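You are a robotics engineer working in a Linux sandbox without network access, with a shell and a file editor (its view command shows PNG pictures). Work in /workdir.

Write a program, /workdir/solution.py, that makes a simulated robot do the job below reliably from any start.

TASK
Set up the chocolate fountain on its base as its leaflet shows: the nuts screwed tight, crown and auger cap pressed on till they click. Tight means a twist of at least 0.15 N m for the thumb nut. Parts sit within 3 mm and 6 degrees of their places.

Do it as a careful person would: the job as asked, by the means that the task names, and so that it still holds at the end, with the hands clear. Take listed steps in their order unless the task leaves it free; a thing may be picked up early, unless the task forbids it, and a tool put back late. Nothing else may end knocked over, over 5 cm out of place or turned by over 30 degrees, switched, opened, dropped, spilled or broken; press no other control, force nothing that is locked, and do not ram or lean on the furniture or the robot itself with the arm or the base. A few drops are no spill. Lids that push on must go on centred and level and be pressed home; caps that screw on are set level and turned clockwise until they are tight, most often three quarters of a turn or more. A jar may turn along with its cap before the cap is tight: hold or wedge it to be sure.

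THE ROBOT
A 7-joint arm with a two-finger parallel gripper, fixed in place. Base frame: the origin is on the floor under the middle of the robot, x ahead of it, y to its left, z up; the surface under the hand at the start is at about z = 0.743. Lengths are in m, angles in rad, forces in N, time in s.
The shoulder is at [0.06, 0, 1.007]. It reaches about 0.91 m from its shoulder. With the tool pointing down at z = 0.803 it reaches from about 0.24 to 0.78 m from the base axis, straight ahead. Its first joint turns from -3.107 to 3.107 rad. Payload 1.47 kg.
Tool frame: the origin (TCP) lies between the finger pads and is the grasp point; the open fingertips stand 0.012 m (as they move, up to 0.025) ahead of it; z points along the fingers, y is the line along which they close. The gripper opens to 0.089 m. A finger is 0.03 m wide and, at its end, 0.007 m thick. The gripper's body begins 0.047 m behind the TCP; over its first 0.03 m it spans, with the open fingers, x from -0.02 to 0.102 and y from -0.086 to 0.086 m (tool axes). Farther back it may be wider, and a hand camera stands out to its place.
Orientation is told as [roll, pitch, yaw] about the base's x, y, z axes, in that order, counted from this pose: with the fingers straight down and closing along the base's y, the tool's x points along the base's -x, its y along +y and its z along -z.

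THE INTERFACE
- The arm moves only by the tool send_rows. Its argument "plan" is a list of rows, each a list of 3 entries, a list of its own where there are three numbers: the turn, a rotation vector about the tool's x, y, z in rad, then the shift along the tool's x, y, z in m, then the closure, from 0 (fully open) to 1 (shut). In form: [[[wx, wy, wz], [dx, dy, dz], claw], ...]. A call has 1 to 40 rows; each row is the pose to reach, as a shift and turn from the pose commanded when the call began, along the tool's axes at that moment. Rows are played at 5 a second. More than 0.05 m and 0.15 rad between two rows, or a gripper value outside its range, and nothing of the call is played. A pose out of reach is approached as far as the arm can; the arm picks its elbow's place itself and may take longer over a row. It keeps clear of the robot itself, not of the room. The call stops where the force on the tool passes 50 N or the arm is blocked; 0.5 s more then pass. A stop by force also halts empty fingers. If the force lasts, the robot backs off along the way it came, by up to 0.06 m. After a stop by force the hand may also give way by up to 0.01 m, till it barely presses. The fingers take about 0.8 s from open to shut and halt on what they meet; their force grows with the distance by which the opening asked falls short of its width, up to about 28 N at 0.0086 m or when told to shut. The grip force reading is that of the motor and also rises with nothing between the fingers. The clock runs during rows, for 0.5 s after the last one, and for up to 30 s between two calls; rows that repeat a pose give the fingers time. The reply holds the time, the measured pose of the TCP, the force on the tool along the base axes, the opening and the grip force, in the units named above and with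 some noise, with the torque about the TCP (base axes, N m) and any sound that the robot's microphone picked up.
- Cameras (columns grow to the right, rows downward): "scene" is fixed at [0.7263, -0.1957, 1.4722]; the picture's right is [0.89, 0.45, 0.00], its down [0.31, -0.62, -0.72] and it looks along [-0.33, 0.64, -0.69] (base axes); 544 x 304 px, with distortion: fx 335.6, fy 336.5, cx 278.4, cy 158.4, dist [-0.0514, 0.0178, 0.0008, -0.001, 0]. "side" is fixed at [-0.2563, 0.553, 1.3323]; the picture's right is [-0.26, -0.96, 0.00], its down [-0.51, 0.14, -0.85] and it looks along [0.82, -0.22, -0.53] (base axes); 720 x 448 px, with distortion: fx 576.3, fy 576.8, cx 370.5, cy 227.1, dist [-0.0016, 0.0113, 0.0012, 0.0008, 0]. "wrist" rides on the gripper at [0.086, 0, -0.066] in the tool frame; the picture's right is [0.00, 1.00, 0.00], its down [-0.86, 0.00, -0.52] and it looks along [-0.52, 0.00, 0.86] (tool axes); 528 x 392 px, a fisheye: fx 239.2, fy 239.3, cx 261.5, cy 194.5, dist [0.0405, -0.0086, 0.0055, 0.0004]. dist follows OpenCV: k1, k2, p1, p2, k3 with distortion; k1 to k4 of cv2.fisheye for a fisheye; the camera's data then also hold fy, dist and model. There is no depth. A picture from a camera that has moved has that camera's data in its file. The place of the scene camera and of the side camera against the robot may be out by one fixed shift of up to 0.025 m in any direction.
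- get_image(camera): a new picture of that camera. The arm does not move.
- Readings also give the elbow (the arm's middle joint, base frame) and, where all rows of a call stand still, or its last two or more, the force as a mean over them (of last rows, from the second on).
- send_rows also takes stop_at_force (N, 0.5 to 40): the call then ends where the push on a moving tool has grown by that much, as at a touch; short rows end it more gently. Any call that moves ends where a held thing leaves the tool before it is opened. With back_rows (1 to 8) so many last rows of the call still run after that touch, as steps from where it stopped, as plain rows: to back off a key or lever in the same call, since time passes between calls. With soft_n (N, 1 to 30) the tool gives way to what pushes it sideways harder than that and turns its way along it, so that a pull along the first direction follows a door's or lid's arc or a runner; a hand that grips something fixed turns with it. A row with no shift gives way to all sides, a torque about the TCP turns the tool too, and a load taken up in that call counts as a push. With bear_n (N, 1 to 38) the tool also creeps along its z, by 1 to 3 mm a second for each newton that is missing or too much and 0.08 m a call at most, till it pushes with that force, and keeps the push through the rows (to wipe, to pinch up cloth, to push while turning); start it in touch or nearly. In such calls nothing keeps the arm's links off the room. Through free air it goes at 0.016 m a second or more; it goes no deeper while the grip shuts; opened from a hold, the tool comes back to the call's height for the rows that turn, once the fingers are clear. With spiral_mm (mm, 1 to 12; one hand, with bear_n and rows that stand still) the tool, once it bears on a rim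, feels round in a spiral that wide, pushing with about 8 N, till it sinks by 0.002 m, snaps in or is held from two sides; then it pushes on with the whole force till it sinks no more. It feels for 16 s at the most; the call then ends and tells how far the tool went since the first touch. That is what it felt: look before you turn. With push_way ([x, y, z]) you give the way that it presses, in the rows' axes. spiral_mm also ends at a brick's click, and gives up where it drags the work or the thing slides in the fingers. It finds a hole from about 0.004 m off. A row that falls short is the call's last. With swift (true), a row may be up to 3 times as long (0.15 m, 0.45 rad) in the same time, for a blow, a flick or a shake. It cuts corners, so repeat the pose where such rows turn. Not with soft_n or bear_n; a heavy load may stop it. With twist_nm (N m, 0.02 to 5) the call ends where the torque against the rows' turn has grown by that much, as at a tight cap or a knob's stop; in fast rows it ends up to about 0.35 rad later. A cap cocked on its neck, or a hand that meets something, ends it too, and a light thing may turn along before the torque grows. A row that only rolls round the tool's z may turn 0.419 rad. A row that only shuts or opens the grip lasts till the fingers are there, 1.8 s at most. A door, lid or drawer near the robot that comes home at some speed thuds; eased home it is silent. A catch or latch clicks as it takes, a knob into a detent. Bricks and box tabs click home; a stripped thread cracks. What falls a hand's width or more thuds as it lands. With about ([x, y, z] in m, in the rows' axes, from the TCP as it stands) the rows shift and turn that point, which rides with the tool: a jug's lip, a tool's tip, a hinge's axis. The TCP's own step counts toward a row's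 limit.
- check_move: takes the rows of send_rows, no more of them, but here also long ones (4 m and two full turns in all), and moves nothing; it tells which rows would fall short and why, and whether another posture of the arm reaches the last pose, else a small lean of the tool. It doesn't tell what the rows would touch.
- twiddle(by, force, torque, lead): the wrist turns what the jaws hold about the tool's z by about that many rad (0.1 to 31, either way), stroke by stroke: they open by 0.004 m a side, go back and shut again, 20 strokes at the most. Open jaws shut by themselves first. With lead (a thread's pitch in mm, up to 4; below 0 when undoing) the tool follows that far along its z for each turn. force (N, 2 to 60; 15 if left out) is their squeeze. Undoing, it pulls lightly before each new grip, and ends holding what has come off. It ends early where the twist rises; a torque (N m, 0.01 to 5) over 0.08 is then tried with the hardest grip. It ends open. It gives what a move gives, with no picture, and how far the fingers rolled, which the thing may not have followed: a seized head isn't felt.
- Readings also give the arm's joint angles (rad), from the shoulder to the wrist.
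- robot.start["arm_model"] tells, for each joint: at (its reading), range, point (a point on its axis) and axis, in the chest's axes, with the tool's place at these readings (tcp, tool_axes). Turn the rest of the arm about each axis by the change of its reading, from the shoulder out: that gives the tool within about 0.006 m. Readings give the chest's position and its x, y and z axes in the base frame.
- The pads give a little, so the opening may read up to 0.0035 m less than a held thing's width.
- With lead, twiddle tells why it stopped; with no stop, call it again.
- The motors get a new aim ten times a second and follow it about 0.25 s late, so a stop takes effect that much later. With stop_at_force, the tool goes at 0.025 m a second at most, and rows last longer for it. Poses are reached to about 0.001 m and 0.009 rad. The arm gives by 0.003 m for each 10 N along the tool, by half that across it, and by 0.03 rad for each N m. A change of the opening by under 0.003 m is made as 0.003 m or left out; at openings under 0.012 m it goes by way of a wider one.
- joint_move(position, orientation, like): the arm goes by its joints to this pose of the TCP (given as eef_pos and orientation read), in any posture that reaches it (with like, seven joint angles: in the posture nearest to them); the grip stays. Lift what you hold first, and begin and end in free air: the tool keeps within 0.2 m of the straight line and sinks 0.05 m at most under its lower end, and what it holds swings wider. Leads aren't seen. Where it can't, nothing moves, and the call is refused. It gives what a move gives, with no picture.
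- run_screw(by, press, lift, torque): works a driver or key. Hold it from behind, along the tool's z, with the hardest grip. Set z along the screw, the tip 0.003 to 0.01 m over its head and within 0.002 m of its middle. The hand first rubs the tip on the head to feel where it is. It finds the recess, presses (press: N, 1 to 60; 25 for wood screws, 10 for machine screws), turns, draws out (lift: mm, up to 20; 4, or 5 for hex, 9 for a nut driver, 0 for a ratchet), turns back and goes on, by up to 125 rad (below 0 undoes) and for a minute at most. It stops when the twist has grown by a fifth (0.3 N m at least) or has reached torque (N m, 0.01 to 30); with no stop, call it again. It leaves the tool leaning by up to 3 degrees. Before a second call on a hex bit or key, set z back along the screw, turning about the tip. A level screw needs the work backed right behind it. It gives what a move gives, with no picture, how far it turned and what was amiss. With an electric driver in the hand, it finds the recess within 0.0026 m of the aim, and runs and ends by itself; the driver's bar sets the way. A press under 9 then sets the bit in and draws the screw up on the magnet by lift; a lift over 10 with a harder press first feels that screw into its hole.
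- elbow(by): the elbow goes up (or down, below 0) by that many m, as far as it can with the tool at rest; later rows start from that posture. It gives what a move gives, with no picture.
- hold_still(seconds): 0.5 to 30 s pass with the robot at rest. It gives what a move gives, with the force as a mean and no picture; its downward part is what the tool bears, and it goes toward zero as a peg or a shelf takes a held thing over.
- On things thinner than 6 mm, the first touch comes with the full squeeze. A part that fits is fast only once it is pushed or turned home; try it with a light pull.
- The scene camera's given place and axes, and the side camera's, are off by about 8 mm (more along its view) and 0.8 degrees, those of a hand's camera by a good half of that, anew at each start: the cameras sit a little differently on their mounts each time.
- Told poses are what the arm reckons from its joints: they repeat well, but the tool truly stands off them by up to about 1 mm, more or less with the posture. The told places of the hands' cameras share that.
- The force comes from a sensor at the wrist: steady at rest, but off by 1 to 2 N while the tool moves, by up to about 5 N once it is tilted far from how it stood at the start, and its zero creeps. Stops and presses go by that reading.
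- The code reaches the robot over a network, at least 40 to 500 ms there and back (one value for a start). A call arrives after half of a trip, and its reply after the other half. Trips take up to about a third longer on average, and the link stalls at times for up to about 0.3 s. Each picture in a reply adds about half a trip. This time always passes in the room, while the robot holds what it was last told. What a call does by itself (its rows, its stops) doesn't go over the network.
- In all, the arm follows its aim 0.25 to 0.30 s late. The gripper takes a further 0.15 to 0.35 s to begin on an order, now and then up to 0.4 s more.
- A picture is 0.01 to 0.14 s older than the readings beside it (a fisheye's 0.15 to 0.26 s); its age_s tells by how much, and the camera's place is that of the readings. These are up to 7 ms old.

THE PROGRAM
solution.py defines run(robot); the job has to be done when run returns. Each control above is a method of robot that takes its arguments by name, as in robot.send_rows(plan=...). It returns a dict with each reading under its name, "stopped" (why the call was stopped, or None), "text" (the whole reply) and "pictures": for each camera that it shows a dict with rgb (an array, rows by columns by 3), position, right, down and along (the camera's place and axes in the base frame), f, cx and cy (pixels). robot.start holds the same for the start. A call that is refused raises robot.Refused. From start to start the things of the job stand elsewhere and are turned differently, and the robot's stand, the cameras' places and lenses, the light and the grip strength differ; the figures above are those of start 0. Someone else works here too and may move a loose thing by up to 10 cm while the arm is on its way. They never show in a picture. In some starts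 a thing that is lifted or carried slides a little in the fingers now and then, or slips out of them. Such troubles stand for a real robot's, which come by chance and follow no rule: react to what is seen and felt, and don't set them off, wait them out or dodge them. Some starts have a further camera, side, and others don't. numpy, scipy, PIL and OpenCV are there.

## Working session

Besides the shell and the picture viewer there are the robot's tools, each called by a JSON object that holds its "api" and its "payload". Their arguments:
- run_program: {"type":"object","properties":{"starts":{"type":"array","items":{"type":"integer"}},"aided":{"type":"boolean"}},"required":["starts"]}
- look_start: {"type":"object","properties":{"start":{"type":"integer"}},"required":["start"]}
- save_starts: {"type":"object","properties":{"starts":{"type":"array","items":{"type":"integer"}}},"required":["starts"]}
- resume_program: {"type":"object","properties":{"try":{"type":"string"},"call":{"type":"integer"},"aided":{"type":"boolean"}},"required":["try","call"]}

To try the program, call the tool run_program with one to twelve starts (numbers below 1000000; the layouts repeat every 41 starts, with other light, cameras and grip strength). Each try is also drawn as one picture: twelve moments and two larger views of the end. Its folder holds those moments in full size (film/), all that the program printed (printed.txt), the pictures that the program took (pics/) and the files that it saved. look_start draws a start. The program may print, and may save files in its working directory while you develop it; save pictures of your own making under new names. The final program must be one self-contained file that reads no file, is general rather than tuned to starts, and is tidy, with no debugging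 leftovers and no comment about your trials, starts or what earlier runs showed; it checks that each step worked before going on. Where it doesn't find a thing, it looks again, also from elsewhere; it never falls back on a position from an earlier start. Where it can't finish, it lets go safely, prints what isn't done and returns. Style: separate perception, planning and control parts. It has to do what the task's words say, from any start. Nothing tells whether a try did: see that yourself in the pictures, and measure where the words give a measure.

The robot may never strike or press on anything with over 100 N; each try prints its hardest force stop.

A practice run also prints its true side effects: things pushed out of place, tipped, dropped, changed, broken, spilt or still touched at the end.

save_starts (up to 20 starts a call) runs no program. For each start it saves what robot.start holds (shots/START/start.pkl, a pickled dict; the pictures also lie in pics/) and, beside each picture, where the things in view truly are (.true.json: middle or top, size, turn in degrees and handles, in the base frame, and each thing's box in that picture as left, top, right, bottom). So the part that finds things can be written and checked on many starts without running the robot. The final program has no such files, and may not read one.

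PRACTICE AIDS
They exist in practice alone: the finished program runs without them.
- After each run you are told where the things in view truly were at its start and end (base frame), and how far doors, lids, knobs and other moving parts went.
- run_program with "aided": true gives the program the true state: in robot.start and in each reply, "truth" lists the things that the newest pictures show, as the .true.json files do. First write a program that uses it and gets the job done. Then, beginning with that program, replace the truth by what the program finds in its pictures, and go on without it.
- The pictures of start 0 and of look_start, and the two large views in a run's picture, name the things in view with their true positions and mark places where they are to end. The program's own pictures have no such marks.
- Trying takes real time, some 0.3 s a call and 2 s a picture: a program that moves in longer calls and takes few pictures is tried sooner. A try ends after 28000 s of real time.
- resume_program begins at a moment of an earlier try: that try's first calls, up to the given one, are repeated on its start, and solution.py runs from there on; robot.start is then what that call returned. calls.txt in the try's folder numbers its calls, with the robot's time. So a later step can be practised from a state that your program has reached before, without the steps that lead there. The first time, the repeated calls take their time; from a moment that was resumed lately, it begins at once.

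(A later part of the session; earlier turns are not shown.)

```bash
cd /workdir && cat dev/src/32_search.py dev/src/33_scene.py dev/src/34_tracking.py
```

```text
def has_colour(colour, relative):
    """Which colours, told as multiples of the mat's, are a part's red, dark or white."""
    red, green, blue = np.moveaxis(relative, -1, 0)
    if colour == "red":
        return (red > 2.3 * green) & (green > 0.15) & (green < 1.2) & (red > 0.9)
    grey = (red > 1.12 * green) & (red < 1.7 * green) & (blue > 0.72 * green)
    return grey & ((green < 0.9) if colour == "dark" else (green > 1.2))


def colour_of_mat(mat, views):
    spots = mat @ np.array([(x, y, 0) for x in np.linspace(-0.25, 0.25, 30) for y in np.linspace(-0.16, 0.16, 20)])
    colours = np.concatenate([sample(view.rgb, view.pixels(spots[view.sees(spots, [])])) for view in views])
    return np.median(colours[is_blue(colours)], 0)


class TopView:
    """Views laid onto level planes. What truly lies in a plane is at one place in all of them."""

    CELL = 1.25 * MM

    def __init__(self, views, frame, size, mat_colour, hiding=()):
        x, y = np.meshgrid(*(np.arange(-length / 2, length / 2, self.CELL) for length in size))
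        self.ground = frame @ np.stack([x, y, 0 * x], -1)
        self.views, self.frame, self.size, self.mat_colour = views, frame, size, mat_colour
        self.hiding, self.layers = hiding, {}

    def _layer(self, height):
        if height not in self.layers:
            plane = self.ground + height * UP
            self.layers[height] = []
            for view in self.views:
                coarse = plane[::6, ::6]
                seen = view.sees(coarse.reshape(-1, 3), self.hiding).reshape(coarse.shape[:2])
                sight = view.camera.p - coarse
                weight = seen * np.clip(sight[..., 2], 0, None) ** 2 / np.maximum(norm(sight), 0.2) ** 4
                weight = cv2.resize(weight.astype(np.float32), plane.shape[1::-1])
                self.layers[height].append((sample(view.rgb, view.pixels(plane)), weight))
        return self.layers[height]

    def _blend(self, height, measure):
        layer = self._layer(height)
        return sum(measure(image) * weight for image, weight in layer) / (sum(weight for _, weight in layer) + 1)

    @staticmethod
    def _edge_ways(image):
        """Edge directions as complex numbers of twice the angle, so that opposite ways agree."""
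        image = image.astype(np.float32)
        gradient = cv2.Sobel(image, -1, 1, 0) + 1j * cv2.Sobel(image, -1, 0, 1)
        doubled = (gradient ** 2).mean(2)
        return doubled / (np.abs(doubled) + 40 ** 2)

    def _ring_score(self, radius, height):
        reach = int(radius / self.CELL) + 4
        offsets = np.arange(-reach, reach + 1) + 1j * np.arange(-reach, reach + 1)[:, None]
        band = np.exp(-(np.abs(offsets) - radius / self.CELL) ** 2)
        kernel = band * np.exp(2j * np.angle(offsets)) / band.sum()
        ways = self._blend(height, self._edge_ways)
        return sum(cv2.filter2D(part(ways).astype(np.float32), -1, part(kernel), borderType=cv2.BORDER_CONSTANT)
                   for part in (np.real, np.imag))

    def _spot_score(self, colour, radius, height):
        def measure(image):
            relative = image / self.mat_colour
            darkness = np.clip(1.5 - 1.3 * relative[..., 1], 0, 1) if colour == "dark" else 1
            return has_colour(colour, relative) * darkness

        share = self._blend(height, measure).astype(np.float32)
        inner, outer = (cv2.GaussianBlur(share, (0, 0), scale * radius / self.CELL) for scale in (0.7, 2.5))
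        return inner - outer

    def candidates(self, shape, taken, count):
        """The likeliest places of a part, away from the things already found."""
        heights = shape.marks[:, 1] - shape.bottom
        score = np.mean([self._spot_score(shape.colour, radius, height) if shape.colour
                         else self._ring_score(radius, height)
                         for radius, height in zip(shape.marks[:, 0], heights)], 0)
        for thing in taken:
            score[norm(level(self.ground - thing.pose.p)) < footprint(thing.shape) + 0.5 * footprint(shape)] = -1
        for _ in range(count):
            place = self.ground.reshape(-1, 3)[score.argmax()]
            if score.max() < 0.08:
                return
            yield place - shape.bottom * UP
            score[norm(self.ground - place) < 12 * MM] = -1

    def lying_augers(self, height, taken, count):
        """The likeliest middles and headings of the auger on its side, where its blade is a row of stripes."""
        offsets = self.CELL * (np.arange(-56, 57) + 1j * np.arange(-56, 57)[:, None])
        free = np.ones(self.ground.shape[:2], np.float32)
        for thing in taken:
            free[norm(level(self.ground - thing.pose.p)) < 1.15 * footprint(thing.shape)] = 0

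        def stripes(image, heading):
            shade = np.log(image[..., 0] + np.float32(20))
            ripple = free * np.tanh((shade - cv2.GaussianBlur(shade, (0, 0), 0.4 * Flight.PITCH / self.CELL)) / 0.1)
            local = offsets * np.exp(-1j * heading)
            bar = (np.abs(local.real) < (Flight.TOP - Flight.BOTTOM) / 2) & (np.abs(local.imag) < 0.6 * Flight.RADIUS)
            return np.hypot(*(cv2.filter2D(ripple, -1, bar * wave(2 * np.pi * local.real / Flight.PITCH),
                                           borderType=cv2.BORDER_CONSTANT) for wave in (np.cos, np.sin)))

        headings = np.arange(0, 180, 5) * DEG
        scores = [self._blend(height, lambda image: stripes(image, heading)) for heading in headings]
        score, best = np.max(scores, 0).ravel(), np.argmax(scores, 0).ravel()
        places = self.ground.reshape(-1, 3) + height * UP
        for _ in range(count):
            k = score.argmax()
            yield places[k], self.frame.yaw + headings[best[k]]
            score[norm(places - places[k]) < 0.04] = -1

    def margin(self, point):
        """How far a point is inside the outline of the area."""
        return (self.size / 2 - np.abs(self.frame.inverse() @ point)[:2]).min()


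def footprint(shape):
    """The radius within which no other part can stand."""
    return {BASE: 0.066, TOWER: 0.026}.get(shape, 0.9 * shape.radius)


def colour_share(thing, views, others, mat_colour):
    """How much of a part's marked face, or of a toppled part's middle, shows its colour.

    A dark one must be darker than what is round it.
    """
    face = thing.pose @ np.concatenate([circle(*mark)[0] for mark in thing.shape.marks])
    hits = [[False]]
    for view in views:
        facing = Pose(thing.middle, view.camera.R)
        points = facing @ circle(4.5 * MM, 0)[0] if thing.toppled else face
        colours = sample(view.rgb, view.pixels(points[view.sees(points, others)]))
        hits.append(has_colour(thing.shape.colour, colours / mat_colour))
        if thing.shape.colour == "dark":
            halo = sample(view.rgb, view.pixels(facing @ circle(0.02, 0)[0]))
            hits[-1] &= colours[:, 1] < 0.8 * np.percentile(halo[:, 1], 60)
    return np.concatenate(hits).mean()


def fit_among(thing, poses, views, others, spread):
    """Fits a thing from each of several first guesses, and keeps the best."""
    results = []
    for pose in poses:
        thing.pose = pose
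        share = fit([thing], views, others, spread, Pose(thing.middle), rounds=1, tries=300) if len(poses) > 1 else 1
        results.append((share, thing.pose))
    thing.pose = max(results, key=lambda result: result[0])[1]
    return fit([thing], views, others, spread, Pose(thing.middle))


def fit_rest(thing, views, others, share, floor):
    """Tries the other ways in which a small part may lie on a floor of that height.

    A tilted one has to fit clearly better.
    """
    def merit(share, pose):
        return share - 0.07 * min(pose.tilt / (20 * DEG), 1), share, pose

    shape, results = thing.shape, [merit(share, thing.pose)]
    for tilt in shape.rests:
        turns = [rotation(tilt * way) for way in direction(np.arange(0, 360, 30 if 0 < tilt < np.pi else 360) * DEG)]
        other, middle = Thing(shape, thing.pose), level(thing.middle) + (floor + shape.depth(tilt)) * UP
        share = fit_among(other, [Pose(middle - R @ shape.middle, R) for R in turns], views, others,
                          [2 * MM, 2 * MM, 2 * MM, 8 * DEG, 8 * DEG, 8 * DEG])
        results.append(merit(share, other.pose))
    _, share, thing.pose = max(results, key=lambda result: result[0])
    return share


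def orient_cap(cap, views, others):
    """Turns a fitted cap end for end if it is seen to lie the other way: its lower end has a dark hole."""
    doubt = 0.0
    for view, (height, side) in itertools.product(views, ((CAP.top, 1), (0.0, -1))):
        facing = side * cap.pose.axis @ unit(view.camera.p - cap.middle)
        rings = [cap.pose @ circle(radius * MM, height)[0] for radius in (1.2, 6.5)]
        if facing > 0.3 and view.sees(np.concatenate(rings), others).all():
            inner, outer = (sample(view.rgb, view.pixels(ring)).mean() for ring in rings)
            doubt += facing * side * np.sign(0.62 * outer - inner)
    if doubt > 0:
        cap.pose = cap.pose.turned(np.pi * cap.pose.R[:, 0], cap.middle)


def nearest_views(views, point, others=(), count=4):
    seeing = [view for view in views if view.sees(point[None], others)[0]]
    return sorted(seeing, key=lambda view: norm(view.camera.p - point))[:count]


def fit_turn(things, views, others, reach=np.pi, handicap=0.0):
    """Finds how parts that are not round are turned about the first one's axis.

    They are looked for within `reach` either way. Any turn away has to beat the handicap.
    """
    start, shape = things[0].pose, things[0].shape
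    step = 18 * DEG if shape is AUGER else 5 * DEG
    count = round(min(reach, shape.period / 2) / step)
    results = []
    for k in range(-count, count + 1):
        carry(things, start @ upright([0, 0, 0], k * step))
        share = fit(things, views, others, [0.3 * MM, 0.3 * MM, 0, 0, 0, step / 3], things[0].pose,
                    telling=True, rounds=1, tries=100)
        results.append((share - handicap * bool(k), things[0].pose))
    carry(things, max(results, key=lambda result: result[0])[1])


def settle(thing, views, others):
    """Fits a part that stands on the table, starting from its rough place."""
    shape = thing.shape
    lean = 8 * DEG if shape in (SEAL, NUT) else 3 * DEG if shape is CAP else 0 if shape in (BASE, AUGER) else 1 * DEG
    lift = 0.5 * MM if shape in (BASE, AUGER) else 1.2 * MM
    share = fit_among(thing, [thing.pose], views, others, [2.5 * MM, 2.5 * MM, lift, lean, lean, 0])
    if shape.period and share > 0.2:
        fit_turn([thing], views, others)
        share = fit_among(thing, [thing.pose], views, others, [1 * MM, 1 * MM, lift, lean, lean, 2 * MM / shape.radius])
    return share


def fit_lying_auger(thing, views, others, reach=1):
    """Its blade fits either way round and however far it is screwed along itself, so that is tried out for its ends.

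    `reach` is the number of turns either way.
    """
    reversed_ = thing.pose.turned(np.pi * thing.pose.R[:, 0], thing.middle)
    poses = [pose @ upright(turn * Flight.PITCH * UP, 2 * np.pi * turn)
             for pose in (thing.pose, reversed_) for turn in np.linspace(-reach, reach, 20 * reach + 1)]
    return fit_among(thing, poses, views, others, [0.5 * MM] * 3 + [0.5 * DEG] * 3)


def find_lying_auger(views, on_mat, in_bowl, things):
    """A list with the auger, if it is seen on its side in one of two top views. It may lie aslant."""
    guesses = [*on_mat.lying_augers(Flight.RADIUS, things, 3), *in_bowl.lying_augers(Flight.RADIUS + 6 * MM, [], 3)]
    found = []
    for middle, heading in guesses:
        near = nearest_views(views, middle, things)
        axes = [rotation((heading + DEG * aside) * UP) @ rotation([0, DEG * tilt, 0])
                for aside in (-16, -8, 0, 8, 16) for tilt in (82, 90, 98)]
        poses = [pose for R in axes for pose in spun(Pose(middle - R @ AUGER.middle, R), DEG * np.arange(0, 360, 90))]
        thing = Thing(AUGER, poses[0])
        if fit_among(thing, poses, near, things, [3 * MM, 3 * MM, 2.5 * MM, 2.5 * DEG, 2.5 * DEG, 3 * DEG]) > 0.2:
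            thing.share = fit_lying_auger(thing, near, things, 3)
            found.append(thing)
    return [thing for thing in sorted(found, key=lambda thing: -thing.share)[:1] if thing.share > 0.3]


def detect(wanted, views, top_view, known, floor=()):
    """Finds the wanted shapes (a list, with repeats) among the known things. Best fits go first.

    `floor` are further things, on which the parts may stand. Beside the mat a fit has to be better.
    """
    found = []
    for group in ([BASE], [TOWER], [SCREEN], TIERS + [CROWN], [AUGER], SMALL):
        options, others = [], known + found + list(floor)
        for shape in (shape for shape in group if shape in wanted):
            for place in top_view.candidates(shape, known + found, 3 + len(group) // 2 + wanted.count(shape)):
                thing = Thing(shape, Pose(place))
                near = nearest_views(views, place + shape.top * UP, others)
                share = settle(thing, near, others)
                if shape in SMALL and colour_share(thing, near, others, top_view.mat_colour) > 0.3:
                    share = fit_rest(thing, near, others, share, place[2] - 1 * MM)
                if shape.colour:
                    share *= min(1, colour_share(thing, near, others, top_view.mat_colour) / 0.6)
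                if shape is CAP:
                    orient_cap(thing, near, others)
                options.append((share, thing))
        for share, thing in sorted(options, key=lambda option: -option[0]):
            free = all(norm(level(thing.middle - other.middle)) > 0.8 * (footprint(thing.shape) + footprint(other.shape))
                       for other in known + found)
            least = 0.24 if thing.shape is BASE else 0.35 if thing.shape in SMALL and not thing.toppled else 0.3
            if top_view.margin(thing.middle) < 0.08:
                least = 0.45
            if share > least and free and sum(other.shape is thing.shape for other in found) < wanted.count(thing.shape):
                thing.share = share
                found.append(thing)
    return found


class Scene:
    """What is known of the table: the mat, the loose parts, and the fountain as far as it is built."""

    def __init__(self):
        self.mat = None  # its y axis points away from the robot
        self.mat_colour = None
        self.loose = []
        self.built = []
        self.unknown = 0.0  # how far up to beware of parts that have not been found
        self.stale = False  # whether a loose part is known to have been moved

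    @property
    def things(self):
        return self.built + self.loose

    @property
    def base(self):
        return self.built[0]

    def find(self, shape):
        return [thing for thing in self.loose if thing.shape is shape]

    def missing(self, wanted):
        """Those of the wanted shapes (a list, with repeats) that are not among the loose parts."""
        return [shape for k, shape in enumerate(wanted) if wanted[:k].count(shape) >= len(self.find(shape))]

    def beware_of(self, shapes):
        self.unknown = max((shape.top + 0.02 for shape in shapes), default=0.0)

    def top_view(self, views, border=0.12):
        return TopView(views, self.mat, MAT_SIZE + 2 * border, self.mat_colour)

    def bowl_view(self, views):
        return TopView(views, Pose(self.base.pose.p), np.array([0.15, 0.15]), self.mat_colour, self.built)

    def others(self, *things):
        return [thing for thing in self.things if thing not in things]

    def distance(self, points, ignore=()):
        """How far points are from the table and the parts, up to about 6 cm."""
        local = self.mat.inverse() @ points
        on_mat = (np.abs(local[..., :2]) < MAT_SIZE / 2 - 0.03).all(-1)
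        distance = np.minimum(local[..., 2] + np.where(on_mat, 3 * MM, MAT_THICKNESS + 3 * MM), 0.06)
        for thing in self.others(*ignore):
            offsets = points - thing.pose.p
            reach = thing.shape.radius + 0.05 + thing.shape.top * np.sin(thing.pose.tilt)
            near = (np.abs(offsets[..., 0]) < reach) & (np.abs(offsets[..., 1]) < reach)
            distance[near] = np.minimum(distance[near], thing.distance(points[near]))
        return distance

    def surroundings(self, points):
        """How far points are from where unknown things may stand: on the mat, beside it and behind it."""
        x, y, z = np.moveaxis(self.mat.inverse() @ points, -1, 0)
        beside = np.clip(1.5 * (np.abs(x) - MAT_SIZE[0] / 2 - 0.03), 0, 0.11)
        behind = np.clip(1.8 * (y - MAT_SIZE[1] / 2 - 0.04), 0, 0.28)
        height = np.maximum(np.maximum(beside, behind), self.unknown)
        return np.where(height > 0, 0.55 * (z - height), 0.06)


def refit(thing, views, others, mat_colour):
    """Fits a loose part to close views; tells whether the last of them still shows it there."""
    shape, before = thing.shape, thing.pose
    lean = 4 * DEG if shape in (SEAL, NUT) else 0.3 * DEG if shape is AUGER and not thing.toppled else 1.5 * DEG
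    spread = [1.5 * MM, 1.5 * MM, 0.7 * MM, lean, lean, lean * thing.toppled]
    share = fit_among(thing, [before], views, others, spread)
    if shape in SMALL and (share < max(0.8 * thing.share, 0.6) or thing.pose.tilt > 8 * DEG):
        fit_rest(thing, views, others, share, (before @ shape.middle)[2] - shape.depth(before.tilt))
    if shape is AUGER and thing.toppled:
        fit_lying_auger(thing, views, others)
    elif shape.period:
        fit_turn([thing], views, others, handicap=0.02)
        fit_among(thing, [thing.pose], views, others, spread[:5] + [1 * MM / shape.radius])
    share = fit([Thing(shape, thing.pose)], views[-1:], others, [0.3 * MM] * 3 + [0] * 3, rounds=1, tries=30)
    if shape in SMALL:
        share *= min(1, 0.6 + colour_share(thing, views[-1:], others, mat_colour))
    there = share >= max(0.3 if shape in SMALL else 0.22, 0.5 * thing.share)
    thing.pose, thing.share = (thing.pose, share) if there else (before, 0.0)
    if there and shape is CAP:
        orient_cap(thing, views, others)
    return there


def is_gone(thing, view, others):
    """Whether a view shows the place of a part, but not the part."""
    spread = [1.5 * MM, 1.5 * MM, 0.7 * MM, 0, 0, 0]
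    return view.shows(thing, others) and fit([Thing(thing.shape, thing.pose)], [view], others, spread, tries=200) < 0.2


def fit_held(thing, view):
    """Fits a part between the pads, where it may have slid, swung or spun; gives the share that fits."""
    closing, pinch = view.tool.R[:, 1], view.tool @ [0, 0, tip_reach(view.width) - 6 * MM]
    rock = (1.5 if thing.shape is SCREEN else 0.3) * DEG  # a thin wall can stand askew between the pads

    def fit_from(pose, slide, swing, spin=0.0):
        thing.pose = pose
        sideways = unit(np.cross(closing, pose.axis))
        frame = Pose(pinch, np.c_[sideways, np.cross(pose.axis, sideways), pose.axis])
        return fit([thing], [view], [], [slide, 0.2 * MM, slide, rock, swing, spin], frame), thing.pose

    start, handicap = thing.pose, 0.14 if thing.shape in SMALL else 0.06
    results = [(0.0, fit_from(start, 0.5 * MM, 0.8 * DEG)), (handicap, fit_from(start, 4 * MM, 7 * DEG))]
    if max(share for _, (share, _) in results) < 0.85 * thing.share:
        results += [(2 * handicap, fit_from(start.turned(swing * DEG * closing, pinch), 4 * MM, 5 * DEG))
                    for swing in (-36, -24, -12, 12, 24, 36)]
    thing.share, thing.pose = max(results, key=lambda result: result[1][0] - result[0])[1]
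    if thing.shape is TOWER:
        fit_turn([thing], [view], [], 40 * DEG, handicap=0.05)
        thing.share = fit_from(thing.pose, 0.5 * MM, 0.5 * DEG, 1 * DEG)[0]
    return thing.share


def fit_fountain(built, views, others, shift=1 * MM, turn=0.0):
    """Fits the base with all that is on it; with `turn`, it is looked for that far either way.

    Once the studs are covered, its turn neither shows nor matters.
    """
    studs_show = all(thing.shape is not SCREEN for thing in built)
    if shift > 1 * MM:
        base = Thing(BASE, built[0].pose)
        fit([base], views, others + built[1:], [shift, shift, 0.3 * MM, 0, 0, 0])
        carry(built, base.pose)
    if turn and studs_show:
        fit_turn(built, views, others, turn)
    return fit(built, views, others, [1 * MM, 1 * MM, 0.3 * MM, 0, 0, (2.5 if turn else 1.5) * DEG * studs_show])


def fit_seated(thing, seat, views, others, mat_colour):
    """Fits a part that was put on its seat, or that has clearly stayed too high over it."""
    lean = min(2 * DEG, 1.5 * MM / thing.shape.radius, 3 * MM / thing.shape.top)
    results = []
    for rise in np.arange(0, 13, 3) * MM:
        share = fit_among(thing, [seat.shifted(rise * UP)], views, others, [0.5 * MM, 0.5 * MM, 1 * MM, lean, lean, 0])
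        results.append((share - 0.04 * bool(rise), share, thing.pose))
    _, thing.share, thing.pose = max(results, key=lambda result: result[0])
    if thing.shape.colour:
        thing.share *= min(1, colour_share(thing, views, others, mat_colour) / 0.4)
    return thing.share
```

```bash
cd /workdir && cat dev/src/60_worker.py
```

```text
SURVEY_ROUNDS = [
    ([(-0.2, -0.09), (0, -0.09), (0.2, -0.09), (0.2, 0.1), (0, 0.1), (-0.2, 0.1)], 8 * DEG),
    ([(-0.3, 0), (-0.1, -0.15), (-0.1, 0.12), (0.1, 0.12), (0.1, -0.15), (0.3, 0)], 22 * DEG),
]
SEARCH = np.r_[np.zeros((1, 3)), 1.1 * MM * direction(DEG * np.array([0, 120, 240, 60, 180, 300])),
               2 * MM * direction(DEG * np.array([30, 150, 270, 90, 210, 330]))]


class Worker:
    """The robot's skills: to travel, look, pick up, put down and press, always checking by eye."""

    def __init__(self, robot):
        self.arm = Arm(robot)
        self.scene = Scene()
        self.planner = Planner(self.arm.kinematics, self.scene)
        self.mount = CAMERA_MOUNT
        self.calibrated = False
        self.held = None
        self.in_hand = None  # the held part's pose in the tool frame
        self.grasps = []  # those tried since the last part was fitted
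        self.vain_surveys = 0  # those that left a part unfound; each next one looks from elsewhere
        self.sightings = 0  # how many views the fountain's turn rests on

    # -- moving

    def held_pose(self):
        return self.arm.pose @ self.in_hand

    def travel(self, goal, width=None):
        """Goes to a pose by a free way. Empty fingers take the given opening on the way."""
        arm = self.arm
        if not self.held and abs(arm.joints[2]) > 1.5:
            self.untangle()
        if width is not None:
            arm.claw = arm.claw_for(width)
        for _ in range(3):
            arm.raise_elbow()
            if self.held:
                self.held.pose = self.held_pose()
            poses = self.planner.route(arm.aim, arm.joints, goal, max(arm.width, width or 0), self.held)
            if arm.reach(goal, poses):
                return arm.raise_elbow()
            self.check_load()
            self.untangle()
        raise Trouble(f"the arm does not get there: {arm.stopped}")

    def check_load(self):
        if self.held and (self.arm.dropped or self.arm.width < EMPTY):
            self.arm.dropped = False
            raise Trouble(f"the {self.held.shape.name} left the fingers")

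    def untangle(self, turn=0.0):
        """Rises into free air and takes a plain posture there, turned aside if so asked."""
        arm = self.arm
        self.rise(max(0.02, TABLE_Z + 0.38 - arm.pose.p[2]))
        goal, joints = self.planner.resting_pose(arm.pose, turn)
        for elbow in (0, 0.7, -0.7):
            if arm.swing(goal, joints + [0, 0, elbow, 0, 0, 0, 0]):
                return

    def rise(self, height):
        self.arm.move(self.arm.aim.shifted(height * UP), 0.015)

    # -- looking

    def look(self):
        self.arm.rest()
        if self.held:
            self.held.pose = self.held_pose()
        view = View(self.arm.picture(), self.arm.pose, self.arm.width, self.mount)
        self.watch_tall_parts(view)
        return view

    def watch_tall_parts(self, view):
        """Notices if a tall loose part has been moved. Until the next survey it may stand anywhere."""
        scene = self.scene
        for thing in scene.loose:
            tall = thing.shape.top > 0.1 and norm(level(thing.pose.p - scene.base.pose.p)) > 0.02
            if tall and not scene.stale and is_gone(thing, view, self.in_the_way(thing)):
                scene.beware_of([AUGER, TOWER])
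                scene.stale = True

    def look_at(self, point, distance, slant, heading=None, ignore=()):
        self.travel(self.planner.viewpoint(point, distance, slant, heading, ignore), None if self.held else FULL_OPENING)
        return self.look()

    def look_round(self, point, distance, slant, turns, ignore=()):
        """Views of a point from several sides, as far as the hand gets there."""
        for turn in turns:
            try:
                yield self.look_at(point, distance, slant, self.arm.kinematics.outward(point) + turn, ignore)
            except Trouble:
                self.check_load()

    def in_the_way(self, *things):
        """All that may hide the given things."""
        return self.scene.others(*things) + ([self.held] if self.held and self.held not in things else [])

    def find_mat(self):
        """Finds the mat in the first pictures, else in further ones with the arm elsewhere."""
        pictures = list(self.arm.robot.start["pictures"].values())
        for turn in (0.0, 0.6, -1.2):
            if turn:
                self.untangle(turn)
                pictures += [self.arm.picture(camera) for camera in ("scene", "wrist")]
            mat = find_mat([Picture(data) for data in pictures])
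            if mat:
                away = mat.R[:, 1] @ (mat.p - self.arm.kinematics.shoulder) > 0
                return mat if away else mat @ upright([0, 0, 0], np.pi)
        raise Trouble("the mat with the parts is not in sight")

    def survey(self, wanted):
        """Finds the base and the wanted loose parts anew, with further views while some are missing."""
        scene, views = self.scene, []
        scene.mat, scene.loose, scene.stale = scene.mat or self.find_mat(), [], False
        scene.beware_of(wanted)
        aside = 0.04 * direction(2.4 * self.vain_surveys) * bool(self.vain_surveys)
        for spots, slant in SURVEY_ROUNDS:
            for spot in spots:
                with contextlib.suppress(Trouble):
                    views.append(self.look_at(scene.mat @ [*spot, 0] + aside, 0.32, slant))
            if len(views) < 2:
                continue
            if not self.calibrated:
                self.mount = calibrate(views, CAMERA_MOUNT, [4 * MM, 4 * MM, 10 * MM] + [0.012] * 3)[0]
                scene.mat_colour = colour_of_mat(scene.mat, views)
            if not self.find_fountain(views):
                continue
            if not self.calibrated:
                self.mount = calibrate(views, self.mount, [1 * MM] * 3 + [0.007] * 3, [scene.base])[0]
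                self.calibrated = True
            scene.loose = detect(wanted, views, scene.top_view(views), scene.built)
            if AUGER in scene.missing(wanted):
                scene.loose += find_lying_auger(views, scene.top_view(views, 0.06), scene.bowl_view(views), scene.things)
            fallen = [shape for shape in scene.missing(wanted) if shape in SMALL]
            scene.loose += detect(fallen, views, scene.bowl_view(views), scene.built[1:], [scene.base])
            if not scene.missing(wanted):
                break
        self.vain_surveys += bool(scene.missing(wanted))
        if not scene.built:
            raise Trouble("the base is not to be found")
        scene.beware_of(scene.missing(wanted))

    def find_fountain(self, views):
        """Looks for the base, with all that is on it, where it was and anywhere else."""
        scene, self.sightings = self.scene, 3
        found = detect([BASE], views, scene.top_view(views), [])
        if not scene.built:
            scene.built = found
            return bool(found)
        before, results = scene.base.pose, []
        for place in [before.p] + [base.pose.p for base in found]:
            carry(scene.built, before.shifted(level(place - before.p)))
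            share = fit_fountain(scene.built, nearest_views(views, place), self.in_the_way(*scene.built), 6 * MM, 55 * DEG)
            results.append((share, scene.base.pose))
        share, pose = max(results, key=lambda result: result[0])
        carry(scene.built, pose if share > 0.25 else before)
        return share > 0.25

    def refind_fountain(self):
        views = []
        for view in self.look_round(self.scene.base.pose.p, 0.33, 22 * DEG, DEG * np.array([-45, 45, 0, 90, -90]),
                                    self.scene.built):
            views.append(view)
            if len(views) > 1 and self.find_fountain(views):
                return
        raise Trouble("the base is not to be found")

    def check_fountain(self, views, ignore=()):
        """Fits the fountain to fresh views, so that it is known as the hand now stands.

        One view shows its turn only roughly, so that is taken as a mean.
        """
        scene = self.scene
        before = scene.base.pose
        others = [thing for thing in self.in_the_way(*scene.built) if thing not in ignore]
        if fit_fountain(scene.built, views, others) < 0.2:
            carry(scene.built, before)
            return False
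        self.sightings = min(self.sightings + 1, 6)
        turn = wrap(scene.base.pose.yaw - before.yaw) / self.sightings
        carry(scene.built, upright(scene.base.pose.p, before.yaw + turn))
        fit(scene.built, views, others, [1 * MM, 1 * MM, 0.3 * MM, 0, 0, 0], rounds=2, tries=200)
        return True

    def check_held(self):
        """Takes a picture and fits the held part in it."""
        view = self.look()
        self.check_load()
        if fit_held(self.held, view) < 0.2 or not GRIPS[self.held.shape].holds(self.arm.width):
            raise Trouble(f"the {self.held.shape.name} is not seen square between the fingers")
        self.in_hand = view.tool.inverse() @ self.held.pose
        return view

    # -- handling

    def come_down(self, tool, width):
        """Goes down to a pose among the tall loose parts by touch, since they may have been moved."""
        tops = [thing.pose.p[2] + thing.shape.top for thing in self.scene.loose if norm(thing.pose.p - tool.p) < 0.35]
        drop = max(tops, default=0) + 0.025 - tool.p[2]
        if drop > 0.02 and np.isfinite(self.arm.kinematics.inverse([tool.shifted(drop * UP)])[1][0]):
            self.travel(tool.shifted(drop * UP), width)
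            if self.arm.advance(-drop * UP, 5, 5 * MM):
                raise Trouble("the hand met something on its way down")

    def approach(self, thing, seat):
        """Looks twice on the way down to a loose part; gives the tool's pose on it."""
        scene, grip = self.scene, GRIPS[thing.shape]
        tool, views = self.planner.grasp(thing, seat, unlike=self.grasps), []
        self.grasps.append(tool)
        self.come_down(tool.shifted((grip.lift + 0.03) * UP), grip.opening)
        for height in (grip.lift + 0.03, 0.025):
            self.travel(tool.shifted(height * UP), grip.opening)
            view = self.look()
            if scene.stale:
                raise Trouble("a tall part is no longer where it was")
            if view.shows(thing, scene.others(thing)):
                views.append(view)
                if not refit(thing, views, scene.others(thing), scene.mat_colour):
                    raise Trouble(f"the {thing.shape.name} is no longer where it was")
                tool = self.planner.grasp(thing, seat, near=tool)
        self.travel(tool.shifted(0.025 * UP))
        return tool

    def close_on(self, grip):
        """Shuts the fingers and tells whether they hold. On a soft part they take time to settle."""
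        arm, unloaded = self.arm, self.arm.force
        arm.dropped = False
        if not arm.open(grip.squeeze) and not arm.dropped:
            return False
        if grip.squeeze:
            arm.rest(3.0)
        return norm(arm.force - unloaded) < 12 and grip.holds(arm.width)

    def pick(self, thing, seat):
        """Grips a loose part and lifts it a little."""
        arm, scene, grip = self.arm, self.scene, GRIPS[thing.shape]
        tool = self.approach(thing, seat)
        if arm.advance(tool.p - arm.pose.p, step=5 * MM) and arm.pose.p[2] > tool.p[2] + 2 * MM:
            raise Trouble(f"the fingers met something on their way to the {thing.shape.name}")
        if not self.close_on(grip):
            arm.open(grip.opening)
            raise Trouble(f"the fingers did not close well on the {thing.shape.name}")
        scene.loose.remove(thing)
        self.held, self.in_hand = thing, grip.centred(arm.pose.inverse() @ thing.pose)
        arm.dropped = False
        if not arm.move(arm.aim.shifted(grip.lift * UP), 0.008):
            raise Trouble(f"the {thing.shape.name} did not come up: {arm.stopped}")
        self.check_held()

    def hover(self, pose):
        """Brings the held part to a pose close by."""
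        if not self.arm.reach(pose @ self.in_hand.inverse()):
            raise Trouble(f"the {self.held.shape.name} cannot be held over its place")

    def aim_at(self, seat, height):
        """Sets the held part that high over its seat, as both are seen in one picture."""
        for _ in range(3):
            self.hover(seat.pose.shifted(height * UP))
            before, view = self.in_hand, self.check_held()
            if np.greater(before.gap(self.in_hand), (10 * MM, 10 * DEG)).any():
                raise Trouble(f"the {self.held.shape.name} has slid in the fingers")
            in_sight = any(view.shows(thing, self.in_the_way(thing)) for thing in self.scene.built)
            if not self.check_fountain([view]) and in_sight:
                raise Trouble("the fountain is not seen where it was")
            distance, angle = self.held.pose.gap(seat.pose.shifted(height * UP))
            if distance < 1.5 * MM and angle < 2 * DEG:
                break
        self.hover(seat.pose.shifted(height * UP))

    def bring(self, seat):
        """Carries the held part over its seat and aims it at each stop on the way down."""
        self.travel(seat.pose.shifted(seat.heights[0] * UP) @ self.in_hand.inverse())
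        for height in seat.heights:
            self.lower_to(seat, height)
            self.aim_at(seat, height)

    def height_over(self, seat):
        return self.held_pose().p[2] - seat.pose.p[2]

    def lower_to(self, seat, height, slack=2 * MM, turns=(0.0,)):
        """Lowers the held part. Where it catches too high, it tries other turns and places."""
        if self.height_over(seat) < height + 1 * MM:
            return
        for offset, turn in itertools.product(SEARCH, turns):
            if offset.any() or turn:
                self.rise(3 * MM)
                self.hover((seat.pose @ upright(offset, turn)).shifted(self.height_over(seat) * UP))
            self.arm.advance((height - self.height_over(seat)) * UP)
            self.check_load()
            if self.height_over(seat) < height + slack:
                return seat.turn(turn)
        raise Trouble(f"the {self.held.shape.name} does not go down")

    def release(self, rise=0.03):
        """Lets go of the held part and draws the hand up."""
        thing = self.held
        thing.pose, self.held = self.held_pose(), None
        self.scene.loose.append(thing)
        self.arm.open(GRIPS[thing.shape].release)
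        if rise:
            self.rise(rise)
        return thing

    def lift_clear(self):
        """Draws the held part up off the fountain."""
        pose, base = self.held_pose(), self.scene.base.pose
        on_axis = norm(level(pose.p - base.p)) < 0.02 and len(self.scene.built) > 1
        self.rise(max(base.p[2] + (PIN_TOP + 8 if on_axis else 35) * MM - pose.p[2], 0.01))

    def put_down(self):
        """Stands the held part on a free spot of the mat."""
        tool = self.planner.parking(self.held, self.in_hand)
        self.travel(tool.shifted(0.02 * UP))
        self.arm.advance(-0.035 * UP, step=2 * MM)
        self.release(GRIPS[self.held.shape].lift)

    def press(self, point, limit, done, in_funnel=False):
        """Presses on a point from above with the fingertips."""
        self.travel(self.planner.fingertips_over(point, in_funnel), PRESS_OPENING)
        return self.arm.press(limit, done)

    def fingertip_height(self):
        tool = self.arm.pose
        return (tool @ [0, 0, tip_reach(self.arm.width)])[2] - 14 * MM * abs(tool.R[2, 0])

    def sits(self, thing, seat, least=0.25):
        """Looks whether a part sits on its seat, from where the hand is and then from elsewhere.

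        `least` is the share of its outline that has to be found.
        """
        views, top = [], seat.pose @ (thing.shape.top * UP)
        further = self.look_round(top, 0.2, 55 * DEG, (-50 * DEG, 50 * DEG), [thing] if thing.shape is NUT else self.scene.things)
        for view in itertools.chain([self.look()], further):
            views.append(view)
            self.check_fountain([view], [thing])
            share = fit_seated(thing, seat.pose, views, self.in_the_way(thing), self.scene.mat_colour)
            if share > least and seat.holds(thing):
                return True
        return False
```

```bash
cd /workdir && cat dev/src/70_job.py
```

```text
# ======================================================================================
# The job
# ======================================================================================

LEAFLET = [SEAL, AUGER, TOWER, NUT, NUT, NUT, SCREEN, *TIERS, CROWN, CAP]
TIER_HEIGHTS = [36.3, 65.5, 93.3, 119.5]  # mm over the bowl's floor
MOST_SETBACKS = 10
THREAD_PITCH = 1 * MM
TIGHT = 0.17  # N m, a little over what the task asks for
LEAST_STROKE = 38 * DEG


class NutDriver:
    """Turns a nut on a stud clockwise with the fingers, stroke by stroke."""

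    def __init__(self, arm, nut, stud, stroke):
        self.arm, self.nut, self.stud = arm, nut, stud
        self.first, self.last = stroke
        self.height = np.clip(nut.pose.p[2] - stud.p[2], 0, 6.5 * MM)
        self.grip = GRIPS[NUT]

    def tool(self, heading, sunk=0.0):
        return self.stud @ upright(max(self.height - sunk, 0) * UP, heading) @ next(self.grip.variants())

    @property
    def heading(self):
        return wrap(heading_of(self.stud.R.T @ self.arm.aim.R[:, 1]) + np.pi / 2)

    def arc(self, end, step):
        """Tool poses from the present heading to another; clockwise, they follow the thread."""
        start = self.heading
        return [self.tool(heading, max(start - heading, 0) / (2 * np.pi) * THREAD_PITCH)
                for heading in np.linspace(start, end, int(abs(end - start) / step) + 2)[1:]]

    def go_back(self, shut):
        """Lets go of the nut, goes back to the start of the stroke, and may take it anew."""
        arm, opened = self.arm, self.arm.claw_for(self.grip.release)
        poses = [arm.aim] + self.arc(self.first, 20 * DEG) + [self.tool(self.first)] * 3
        if not arm.play(poses, [opened] * (len(poses) - 1) + [1.0 if shut else opened], swift=True):
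            raise Trouble(f"the hand was stopped at a thumb nut: {arm.stopped}")
        if shut and not self.grip.holds(arm.width):
            raise Trouble("the thumb nut is not on its stud")

    def drive(self):
        arm, unloaded, turned = self.arm, self.arm.force, 0.0
        due = 2 * np.pi * (self.height / THREAD_PITCH + 1.5)
        while turned < due + 4 * np.pi:
            self.go_back(shut=True)
            arm.give_way(unloaded)
            poses = self.arc(self.last, 8 * DEG)
            free = arm.play(poses + poses[-1:], twist_nm=0.2)
            if free:
                arm.give_way(unloaded)
            angle = max(self.first - self.heading, 0)
            turned += max(angle, 20 * DEG)
            self.height = max(self.height - angle / (2 * np.pi) * THREAD_PITCH, 0)
            self.nut.pose = self.stud.shifted(self.height * UP)
            if (not free or turned > due) and self.tighten():
                arm.open(self.grip.release)
                arm.play(self.arc((self.first + self.last) / 2, 7 * DEG))
                return
        raise Trouble("a thumb nut does not get tight")

    def tighten(self):
        """Turns on in small steps and measures the twist; tells whether the nut bore enough."""
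        arm = self.arm
        self.go_back(shut=False)
        arm.rest(1.0)
        unloaded, twists = arm.twist_about(self.stud.p), []
        arm.open(0)
        for pose in self.arc(max(self.last, self.first - 36 * DEG), 3 * DEG):
            arm.play([pose] * 3)
            twists.append(arm.twist_about(self.stud.p) - unloaded)
            if sum(twists[-3:]) / 3 > 1.35 * TIGHT or arm.stopped:
                break
        return sum(sorted(twists)[-3:]) / 3 >= TIGHT


class Job(Worker):
    """The leaflet's steps: each part is fetched, put on its seat, made fast and checked."""

    def __init__(self, robot):
        super().__init__(robot)
        self.left = list(LEAFLET)
        self.open_studs = list(STUD_HEADINGS)
        self.home = None  # where the base stood before it was moved
        self.seat = None  # of the part in work
        self.placed = None  # that part, once it has been let go on its seat
        self.lost_over_seat = False  # whether it last left the hand over its seat
        self.clicks = 0  # how many had been heard before it was put on
        self.setbacks = 0  # how often it has gone wrong

    def run(self):
        while self.left:
            try:
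                if self.setbacks:
                    self.recover(afresh=self.setbacks % 2 == 0)
                self.fit_next()
                self.setbacks = 0
            except Trouble as trouble:
                self.setbacks += 1
                if self.setbacks > MOST_SETBACKS:
                    raise
                print(f"Once more: {trouble}.")

    def fit_next(self):
        shape, scene = self.left[0], self.scene
        if not self.placed and not self.held and (scene.stale or not scene.find(shape)):
            self.survey(self.left)
            self.placed = self.seat and self.fallen_onto(self.seat)
        if not self.placed:
            self.seat = self.seat_for(shape)
            if self.held and not self.suits(self.seat):
                self.put_down()
            if not self.held:
                self.fetch(self.seat)
            self.put_on(self.seat)
        thing, seat = self.placed, self.seat
        self.make_fast(thing, seat)
        if not self.sits(thing, seat):
            raise Trouble(f"the {shape.name} does not sit right")
        thing.pose, self.placed, self.seat = seat.pose, None, None
        self.grasps, self.lost_over_seat = [], False
        scene.loose.remove(thing)
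        scene.built.append(thing)
        self.left.pop(0)
        if shape is NUT:
            self.open_studs.remove(seat.stud)

    # -- after a setback

    def recover(self, afresh):
        """Gets the hand free and looks again. With `afresh`, the part is taken anew."""
        scene = self.scene
        self.arm.rest(1.0)
        if self.held and self.arm.width > EMPTY:
            self.lift_clear()
            seen = self.still_holds()
            self.refind_fountain()
            if afresh or not seen:
                self.put_down()
            if not seen:
                scene.loose = []
            return
        if self.seat and (self.held or self.placed):
            place = self.held_pose().p if self.held else self.seat.pose.p
            self.lost_over_seat = norm(level(place - self.seat.pose.p)) < 0.04
        self.held = None
        self.arm.open(self.arm.width + 6 * MM)
        self.rise(0.06)
        if self.placed:
            self.refind_fountain()
            if self.sits(self.placed, self.seat) or self.seat.is_under(self.placed):
                if afresh and self.placed.shape is not NUT and not self.seat.holds(self.placed):
                    self.placed = None
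                return
        self.placed, scene.loose = None, []

    def fallen_onto(self, seat):
        """The part for a seat, if it has ended up there after all."""
        scene = self.scene
        if self.lost_over_seat and seat.shape in scene.missing(self.left):
            thing = Thing(seat.shape, seat.pose)
            least = 0.45 if seat.shape in TIERS + [CROWN] else 0.3  # the tower's own rings look much like these
            scene.loose.append(thing)
            self.sits(thing, seat, least)
            if thing.share < least or not seat.is_under(thing):
                scene.loose.remove(thing)
        return next((thing for thing in scene.find(seat.shape) if seat.is_under(thing) and not thing.toppled), None)

    def withdraw(self):
        """Sets down what the hand still holds, and takes the hand clear."""
        if self.held:
            with contextlib.suppress(Trouble):
                self.lift_clear()
                self.put_down()
        if self.held:
            self.arm.advance(-0.4 * UP)
        self.arm.open(self.arm.width + 6 * MM)
        self.rise(0.08)

    def still_holds(self):
        try:
            self.check_held()
        except Trouble:
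            return False
        return True

    # -- putting a part on

    def seat_for(self, shape):
        base = self.scene.base
        if shape is SEAL:
            return Seat(base, shape, 0, [30], slack=13)
        if shape is AUGER:
            return Seat(base, shape, 10, [30], leeway=42 * DEG)
        if shape is TOWER:
            return Seat(base, shape, -0.5, [PIN_TOP + 8, 25], period=shape.period)
        if shape is NUT:
            return self.nut_seat(self.reachable_stud())
        if shape is SCREEN:
            if self.home:
                self.turn_base_back()
            return Seat(base, shape, 0, [PIN_TOP + 14, 30])
        if shape in TIERS:
            return Seat(base, shape, TIER_HEIGHTS[TIERS.index(shape)], [PIN_TOP + 8])
        return Seat(base, shape, 149 if shape is CROWN else 157.3, [PIN_TOP + 6], slack=5)

    def fetch(self, seat):
        """Takes the part for a seat.

        What hems it in is set aside first, and so is the part itself till it can be gripped as it has to be.
        """
        for _ in range(5):
            things = self.scene.find(seat.shape)
            if not things:
                raise Trouble(f"the {seat.shape.name} is not to be found")
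            thing = self.planner.first_to_take(things)
            if thing is seat.base:
                self.slide_base_off(things[0])
                continue
            toppled = thing.toppled
            self.pick(thing, seat if thing in things and seat.shape is not NUT else None)
            if norm(level(thing.pose.p - seat.base.pose.p)) < BASE.radius:
                self.lift_clear()
            if self.suits(seat):
                return
            self.put_down()
            if toppled or thing.toppled or self.scene.stale:
                self.survey(self.left)
        raise Trouble(f"the {seat.shape.name} cannot be gripped as it has to be")

    def suits(self, seat):
        """Whether the hand holds the part for a seat, and so that it can put it on."""
        if self.held.shape is not seat.shape or self.held.toppled and seat.shape in SMALL:
            return False
        if seat.shape is NUT:
            lean_off = righting_lean(self.in_hand.axis) - GRIPS[NUT].leans[0]
            return abs(lean_off) < 7 * DEG and self.arm.width < GRIPS[NUT].width + 1 * MM
        return self.planner.turn_for(seat, self.in_hand, self.held) is not None

    def put_on(self, seat):
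        """Lowers the held part onto its seat and lets go."""
        self.clicks = self.arm.clicks
        if seat.shape is NUT:
            return self.start_nut(seat)
        seat.turn(self.planner.turn_for(seat, self.in_hand, self.held))
        self.bring(seat)
        if seat.shape is AUGER:
            self.feel_square(seat)
        self.lower_to(seat, -2 * MM, seat.slack + 2 * MM, DEG * np.array([0, 2, -2] if seat.shape is TOWER else [0]))
        self.placed = self.release()

    def feel_square(self, seat):
        """Turns the auger till it sinks onto the shaft's square, and on to the middle of its play."""
        arm, axis = self.arm, seat.pose.p
        self.lower_to(seat, 3 * MM, 10 * MM)
        arm.move(arm.aim.shifted(-2.5 * MM * UP))
        for angle in (-48 * DEG, 100 * DEG):
            if arm.turn_to_stop(axis, angle, 0.12):
                break
        first = arm.pose
        if not arm.turn_to_stop(axis, -np.sign(angle) * 35 * DEG, 0.12):
            raise Trouble("the auger does not take the shaft")
        arm.move(arm.aim.toward(first, 0.5), turn=3 * DEG)
        seat.turn(wrap(self.held_pose().yaw - seat.pose.yaw))

    def make_fast(self, thing, seat):
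        if thing.shape is SEAL:
            self.press_seal(seat)
        elif thing.shape is NUT:
            self.screw_down(thing, seat)
        elif thing.shape is CROWN:
            self.click_on(thing, seat, 17 * MM)
        elif thing.shape is CAP:
            self.click_on(thing, seat, CAP.top + 2 * MM)

    def press_seal(self, seat):
        """Pushes the seal down its shaft. Where it jams, it is eased and pushed anew a little elsewhere."""
        top = seat.pose @ (SEAL.top * UP)
        for k, limit in enumerate((22, 25, 28)):
            point = top + 13 * MM * UP + SEARCH[(3 * self.setbacks + k) % 7]
            if self.press(point, limit + self.setbacks, lambda: self.fingertip_height() < top[2] + 0.2 * MM):
                break
        self.rise(0.03)
        self.arm.open(0.04)

    def click_on(self, thing, seat, height):
        """Presses a part down, with the fingertips that high on it, till it clicks.

        After a setback the fingertips are set a little elsewhere.
        """
        if self.arm.clicks > self.clicks:
            return
        self.check_fountain([self.look()], [thing])
        thing.pose = seat.pose
        self.press(seat.pose @ (height * UP + SEARCH[self.setbacks]), 43, lambda: self.arm.clicks > self.clicks,
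                   in_funnel=thing.shape is CROWN)
        self.rise(0.025)
        self.arm.open(0.07)
        if self.arm.clicks == self.clicks:
            raise Trouble(f"the {thing.shape.name} did not click")

    # -- the nuts

    def nut_seat(self, stud):
        return Seat(self.scene.base, NUT, 4, [23], stud=stud)

    def stroke_at(self, pose):
        first, last = self.planner.stroke(pose)
        return first - last

    def start_nut(self, seat):
        """Sets the held nut on its stud and turns it a little, so that the thread takes."""
        arm = self.arm
        first, last = self.planner.stroke(seat.pose)
        seat.turn((first + last) / 2 - heading_of(self.in_hand.inverse().R[:, 1]) - np.pi / 2)
        self.bring(seat)
        self.lower_to(seat, 4 * MM, 4.5 * MM)
        arm.turn_to_stop(seat.pose.p, (last - first) / 2, 0.2)
        self.placed = self.release(rise=0)

    def screw_down(self, nut, seat):
        stud = self.nut_seat(seat.stud).pose.shifted(level(nut.pose.p - seat.pose.p))
        if self.stroke_at(stud) < 12 * DEG:
            raise Trouble("the hand has no room to turn a thumb nut")
        driver = NutDriver(self.arm, nut, stud, self.planner.stroke(stud))
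        middle = driver.tool((driver.first + driver.last) / 2)
        if self.arm.pose.p[2] > middle.p[2] + 0.01:
            self.travel(middle.shifted(0.025 * UP), driver.grip.release)
            if self.arm.advance(-0.025 * UP):
                raise Trouble("the fingers met something on their way to a thumb nut")
        driver.drive()
        self.rise(0.025)

    def reachable_stud(self):
        """A stud without a nut at which the hand has room to turn. The base is turned if need be."""
        for attempt in range(4):
            stud = max(self.open_studs, key=lambda stud: self.stroke_at(self.nut_seat(stud).pose))
            pose, base = self.nut_seat(stud).pose, self.scene.base.pose
            if self.stroke_at(pose) >= LEAST_STROKE:
                return stud
            self.home = self.home or base
            place = self.home.p - 0.025 * direction(self.arm.kinematics.outward(base.p))
            trusts = (0.3, 1) if attempt else (1,)  # how much of the slide toward the robot is counted on
            for trust, angle in itertools.product(trusts, sorted(np.arange(-100, 101, 10) * DEG, key=abs)):
                moved = pose.turned(angle * UP, base.p).shifted(trust * (place - base.p))
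                if self.stroke_at(moved) > 1.4 * LEAST_STROKE:
                    self.turn_base(angle, place)
                    break
        raise Trouble("a stud is out of reach")

    def turn_base(self, angle, place):
        """Pinches the bowl's rim and draws the base round; it lags a little behind the fingers."""
        arm = self.arm
        if self.held:
            self.put_down()
        (before, *tools, after), end = self.planner.rim_path(angle + 3.5 * DEG * np.sign(angle), place)
        self.travel(before, RIM_OPENING)
        if arm.advance(tools[0].p - before.p, 5, 5 * MM):
            arm.move(before)
            raise Trouble("the fingers met something at the bowl's rim")
        arm.open(0)
        if arm.width > EMPTY:
            arm.play([pose for a, b in itertools.pairwise(tools) for pose in line(a, b, 5 * MM, 2.5 * DEG)] + tools[-1:])
            carry(self.scene.built, end)
        arm.open(RIM_OPENING)
        arm.move(arm.aim.shifted(-0.04 * arm.aim.axis), 0.01)
        self.refind_fountain()

    def slide_base_off(self, thing):
        """Slides the base a little away from a part that has ended up under its bowl."""
        base = self.scene.base.pose
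        self.home = self.home or base
        self.turn_base(0.0, self.home.p + 0.035 * unit(level(base.p - thing.middle)))

    def turn_base_back(self):
        """Brings the base back home, or as much nearer as the hand needs to stand upright over it."""
        home, shoulder = self.home, self.arm.kinematics.shoulder
        outward = level(home.p - shoulder)
        nearer = np.clip(norm(outward) - UPRIGHT_REACH, 0, 0.028)
        for _ in range(4):
            base = self.scene.base.pose
            angle = wrap(home.yaw - base.yaw)
            too_far = norm(level(base.p - shoulder)) > max(norm(outward) - nearer, UPRIGHT_REACH) + 0.01
            if abs(angle) < 15 * DEG and norm(home.p - base.p) < max(0.03, nearer + 0.012) and not too_far:
                return
            self.turn_base(angle, home.p - nearer * unit(outward))


def run(robot):
    job = Job(robot)
    try:
        job.run()
    except Trouble as trouble:
        print(f"Stopped: {trouble}. Not done: {', '.join(shape.name for shape in job.left)}.")
    with contextlib.suppress(Trouble):
        job.withdraw()
```

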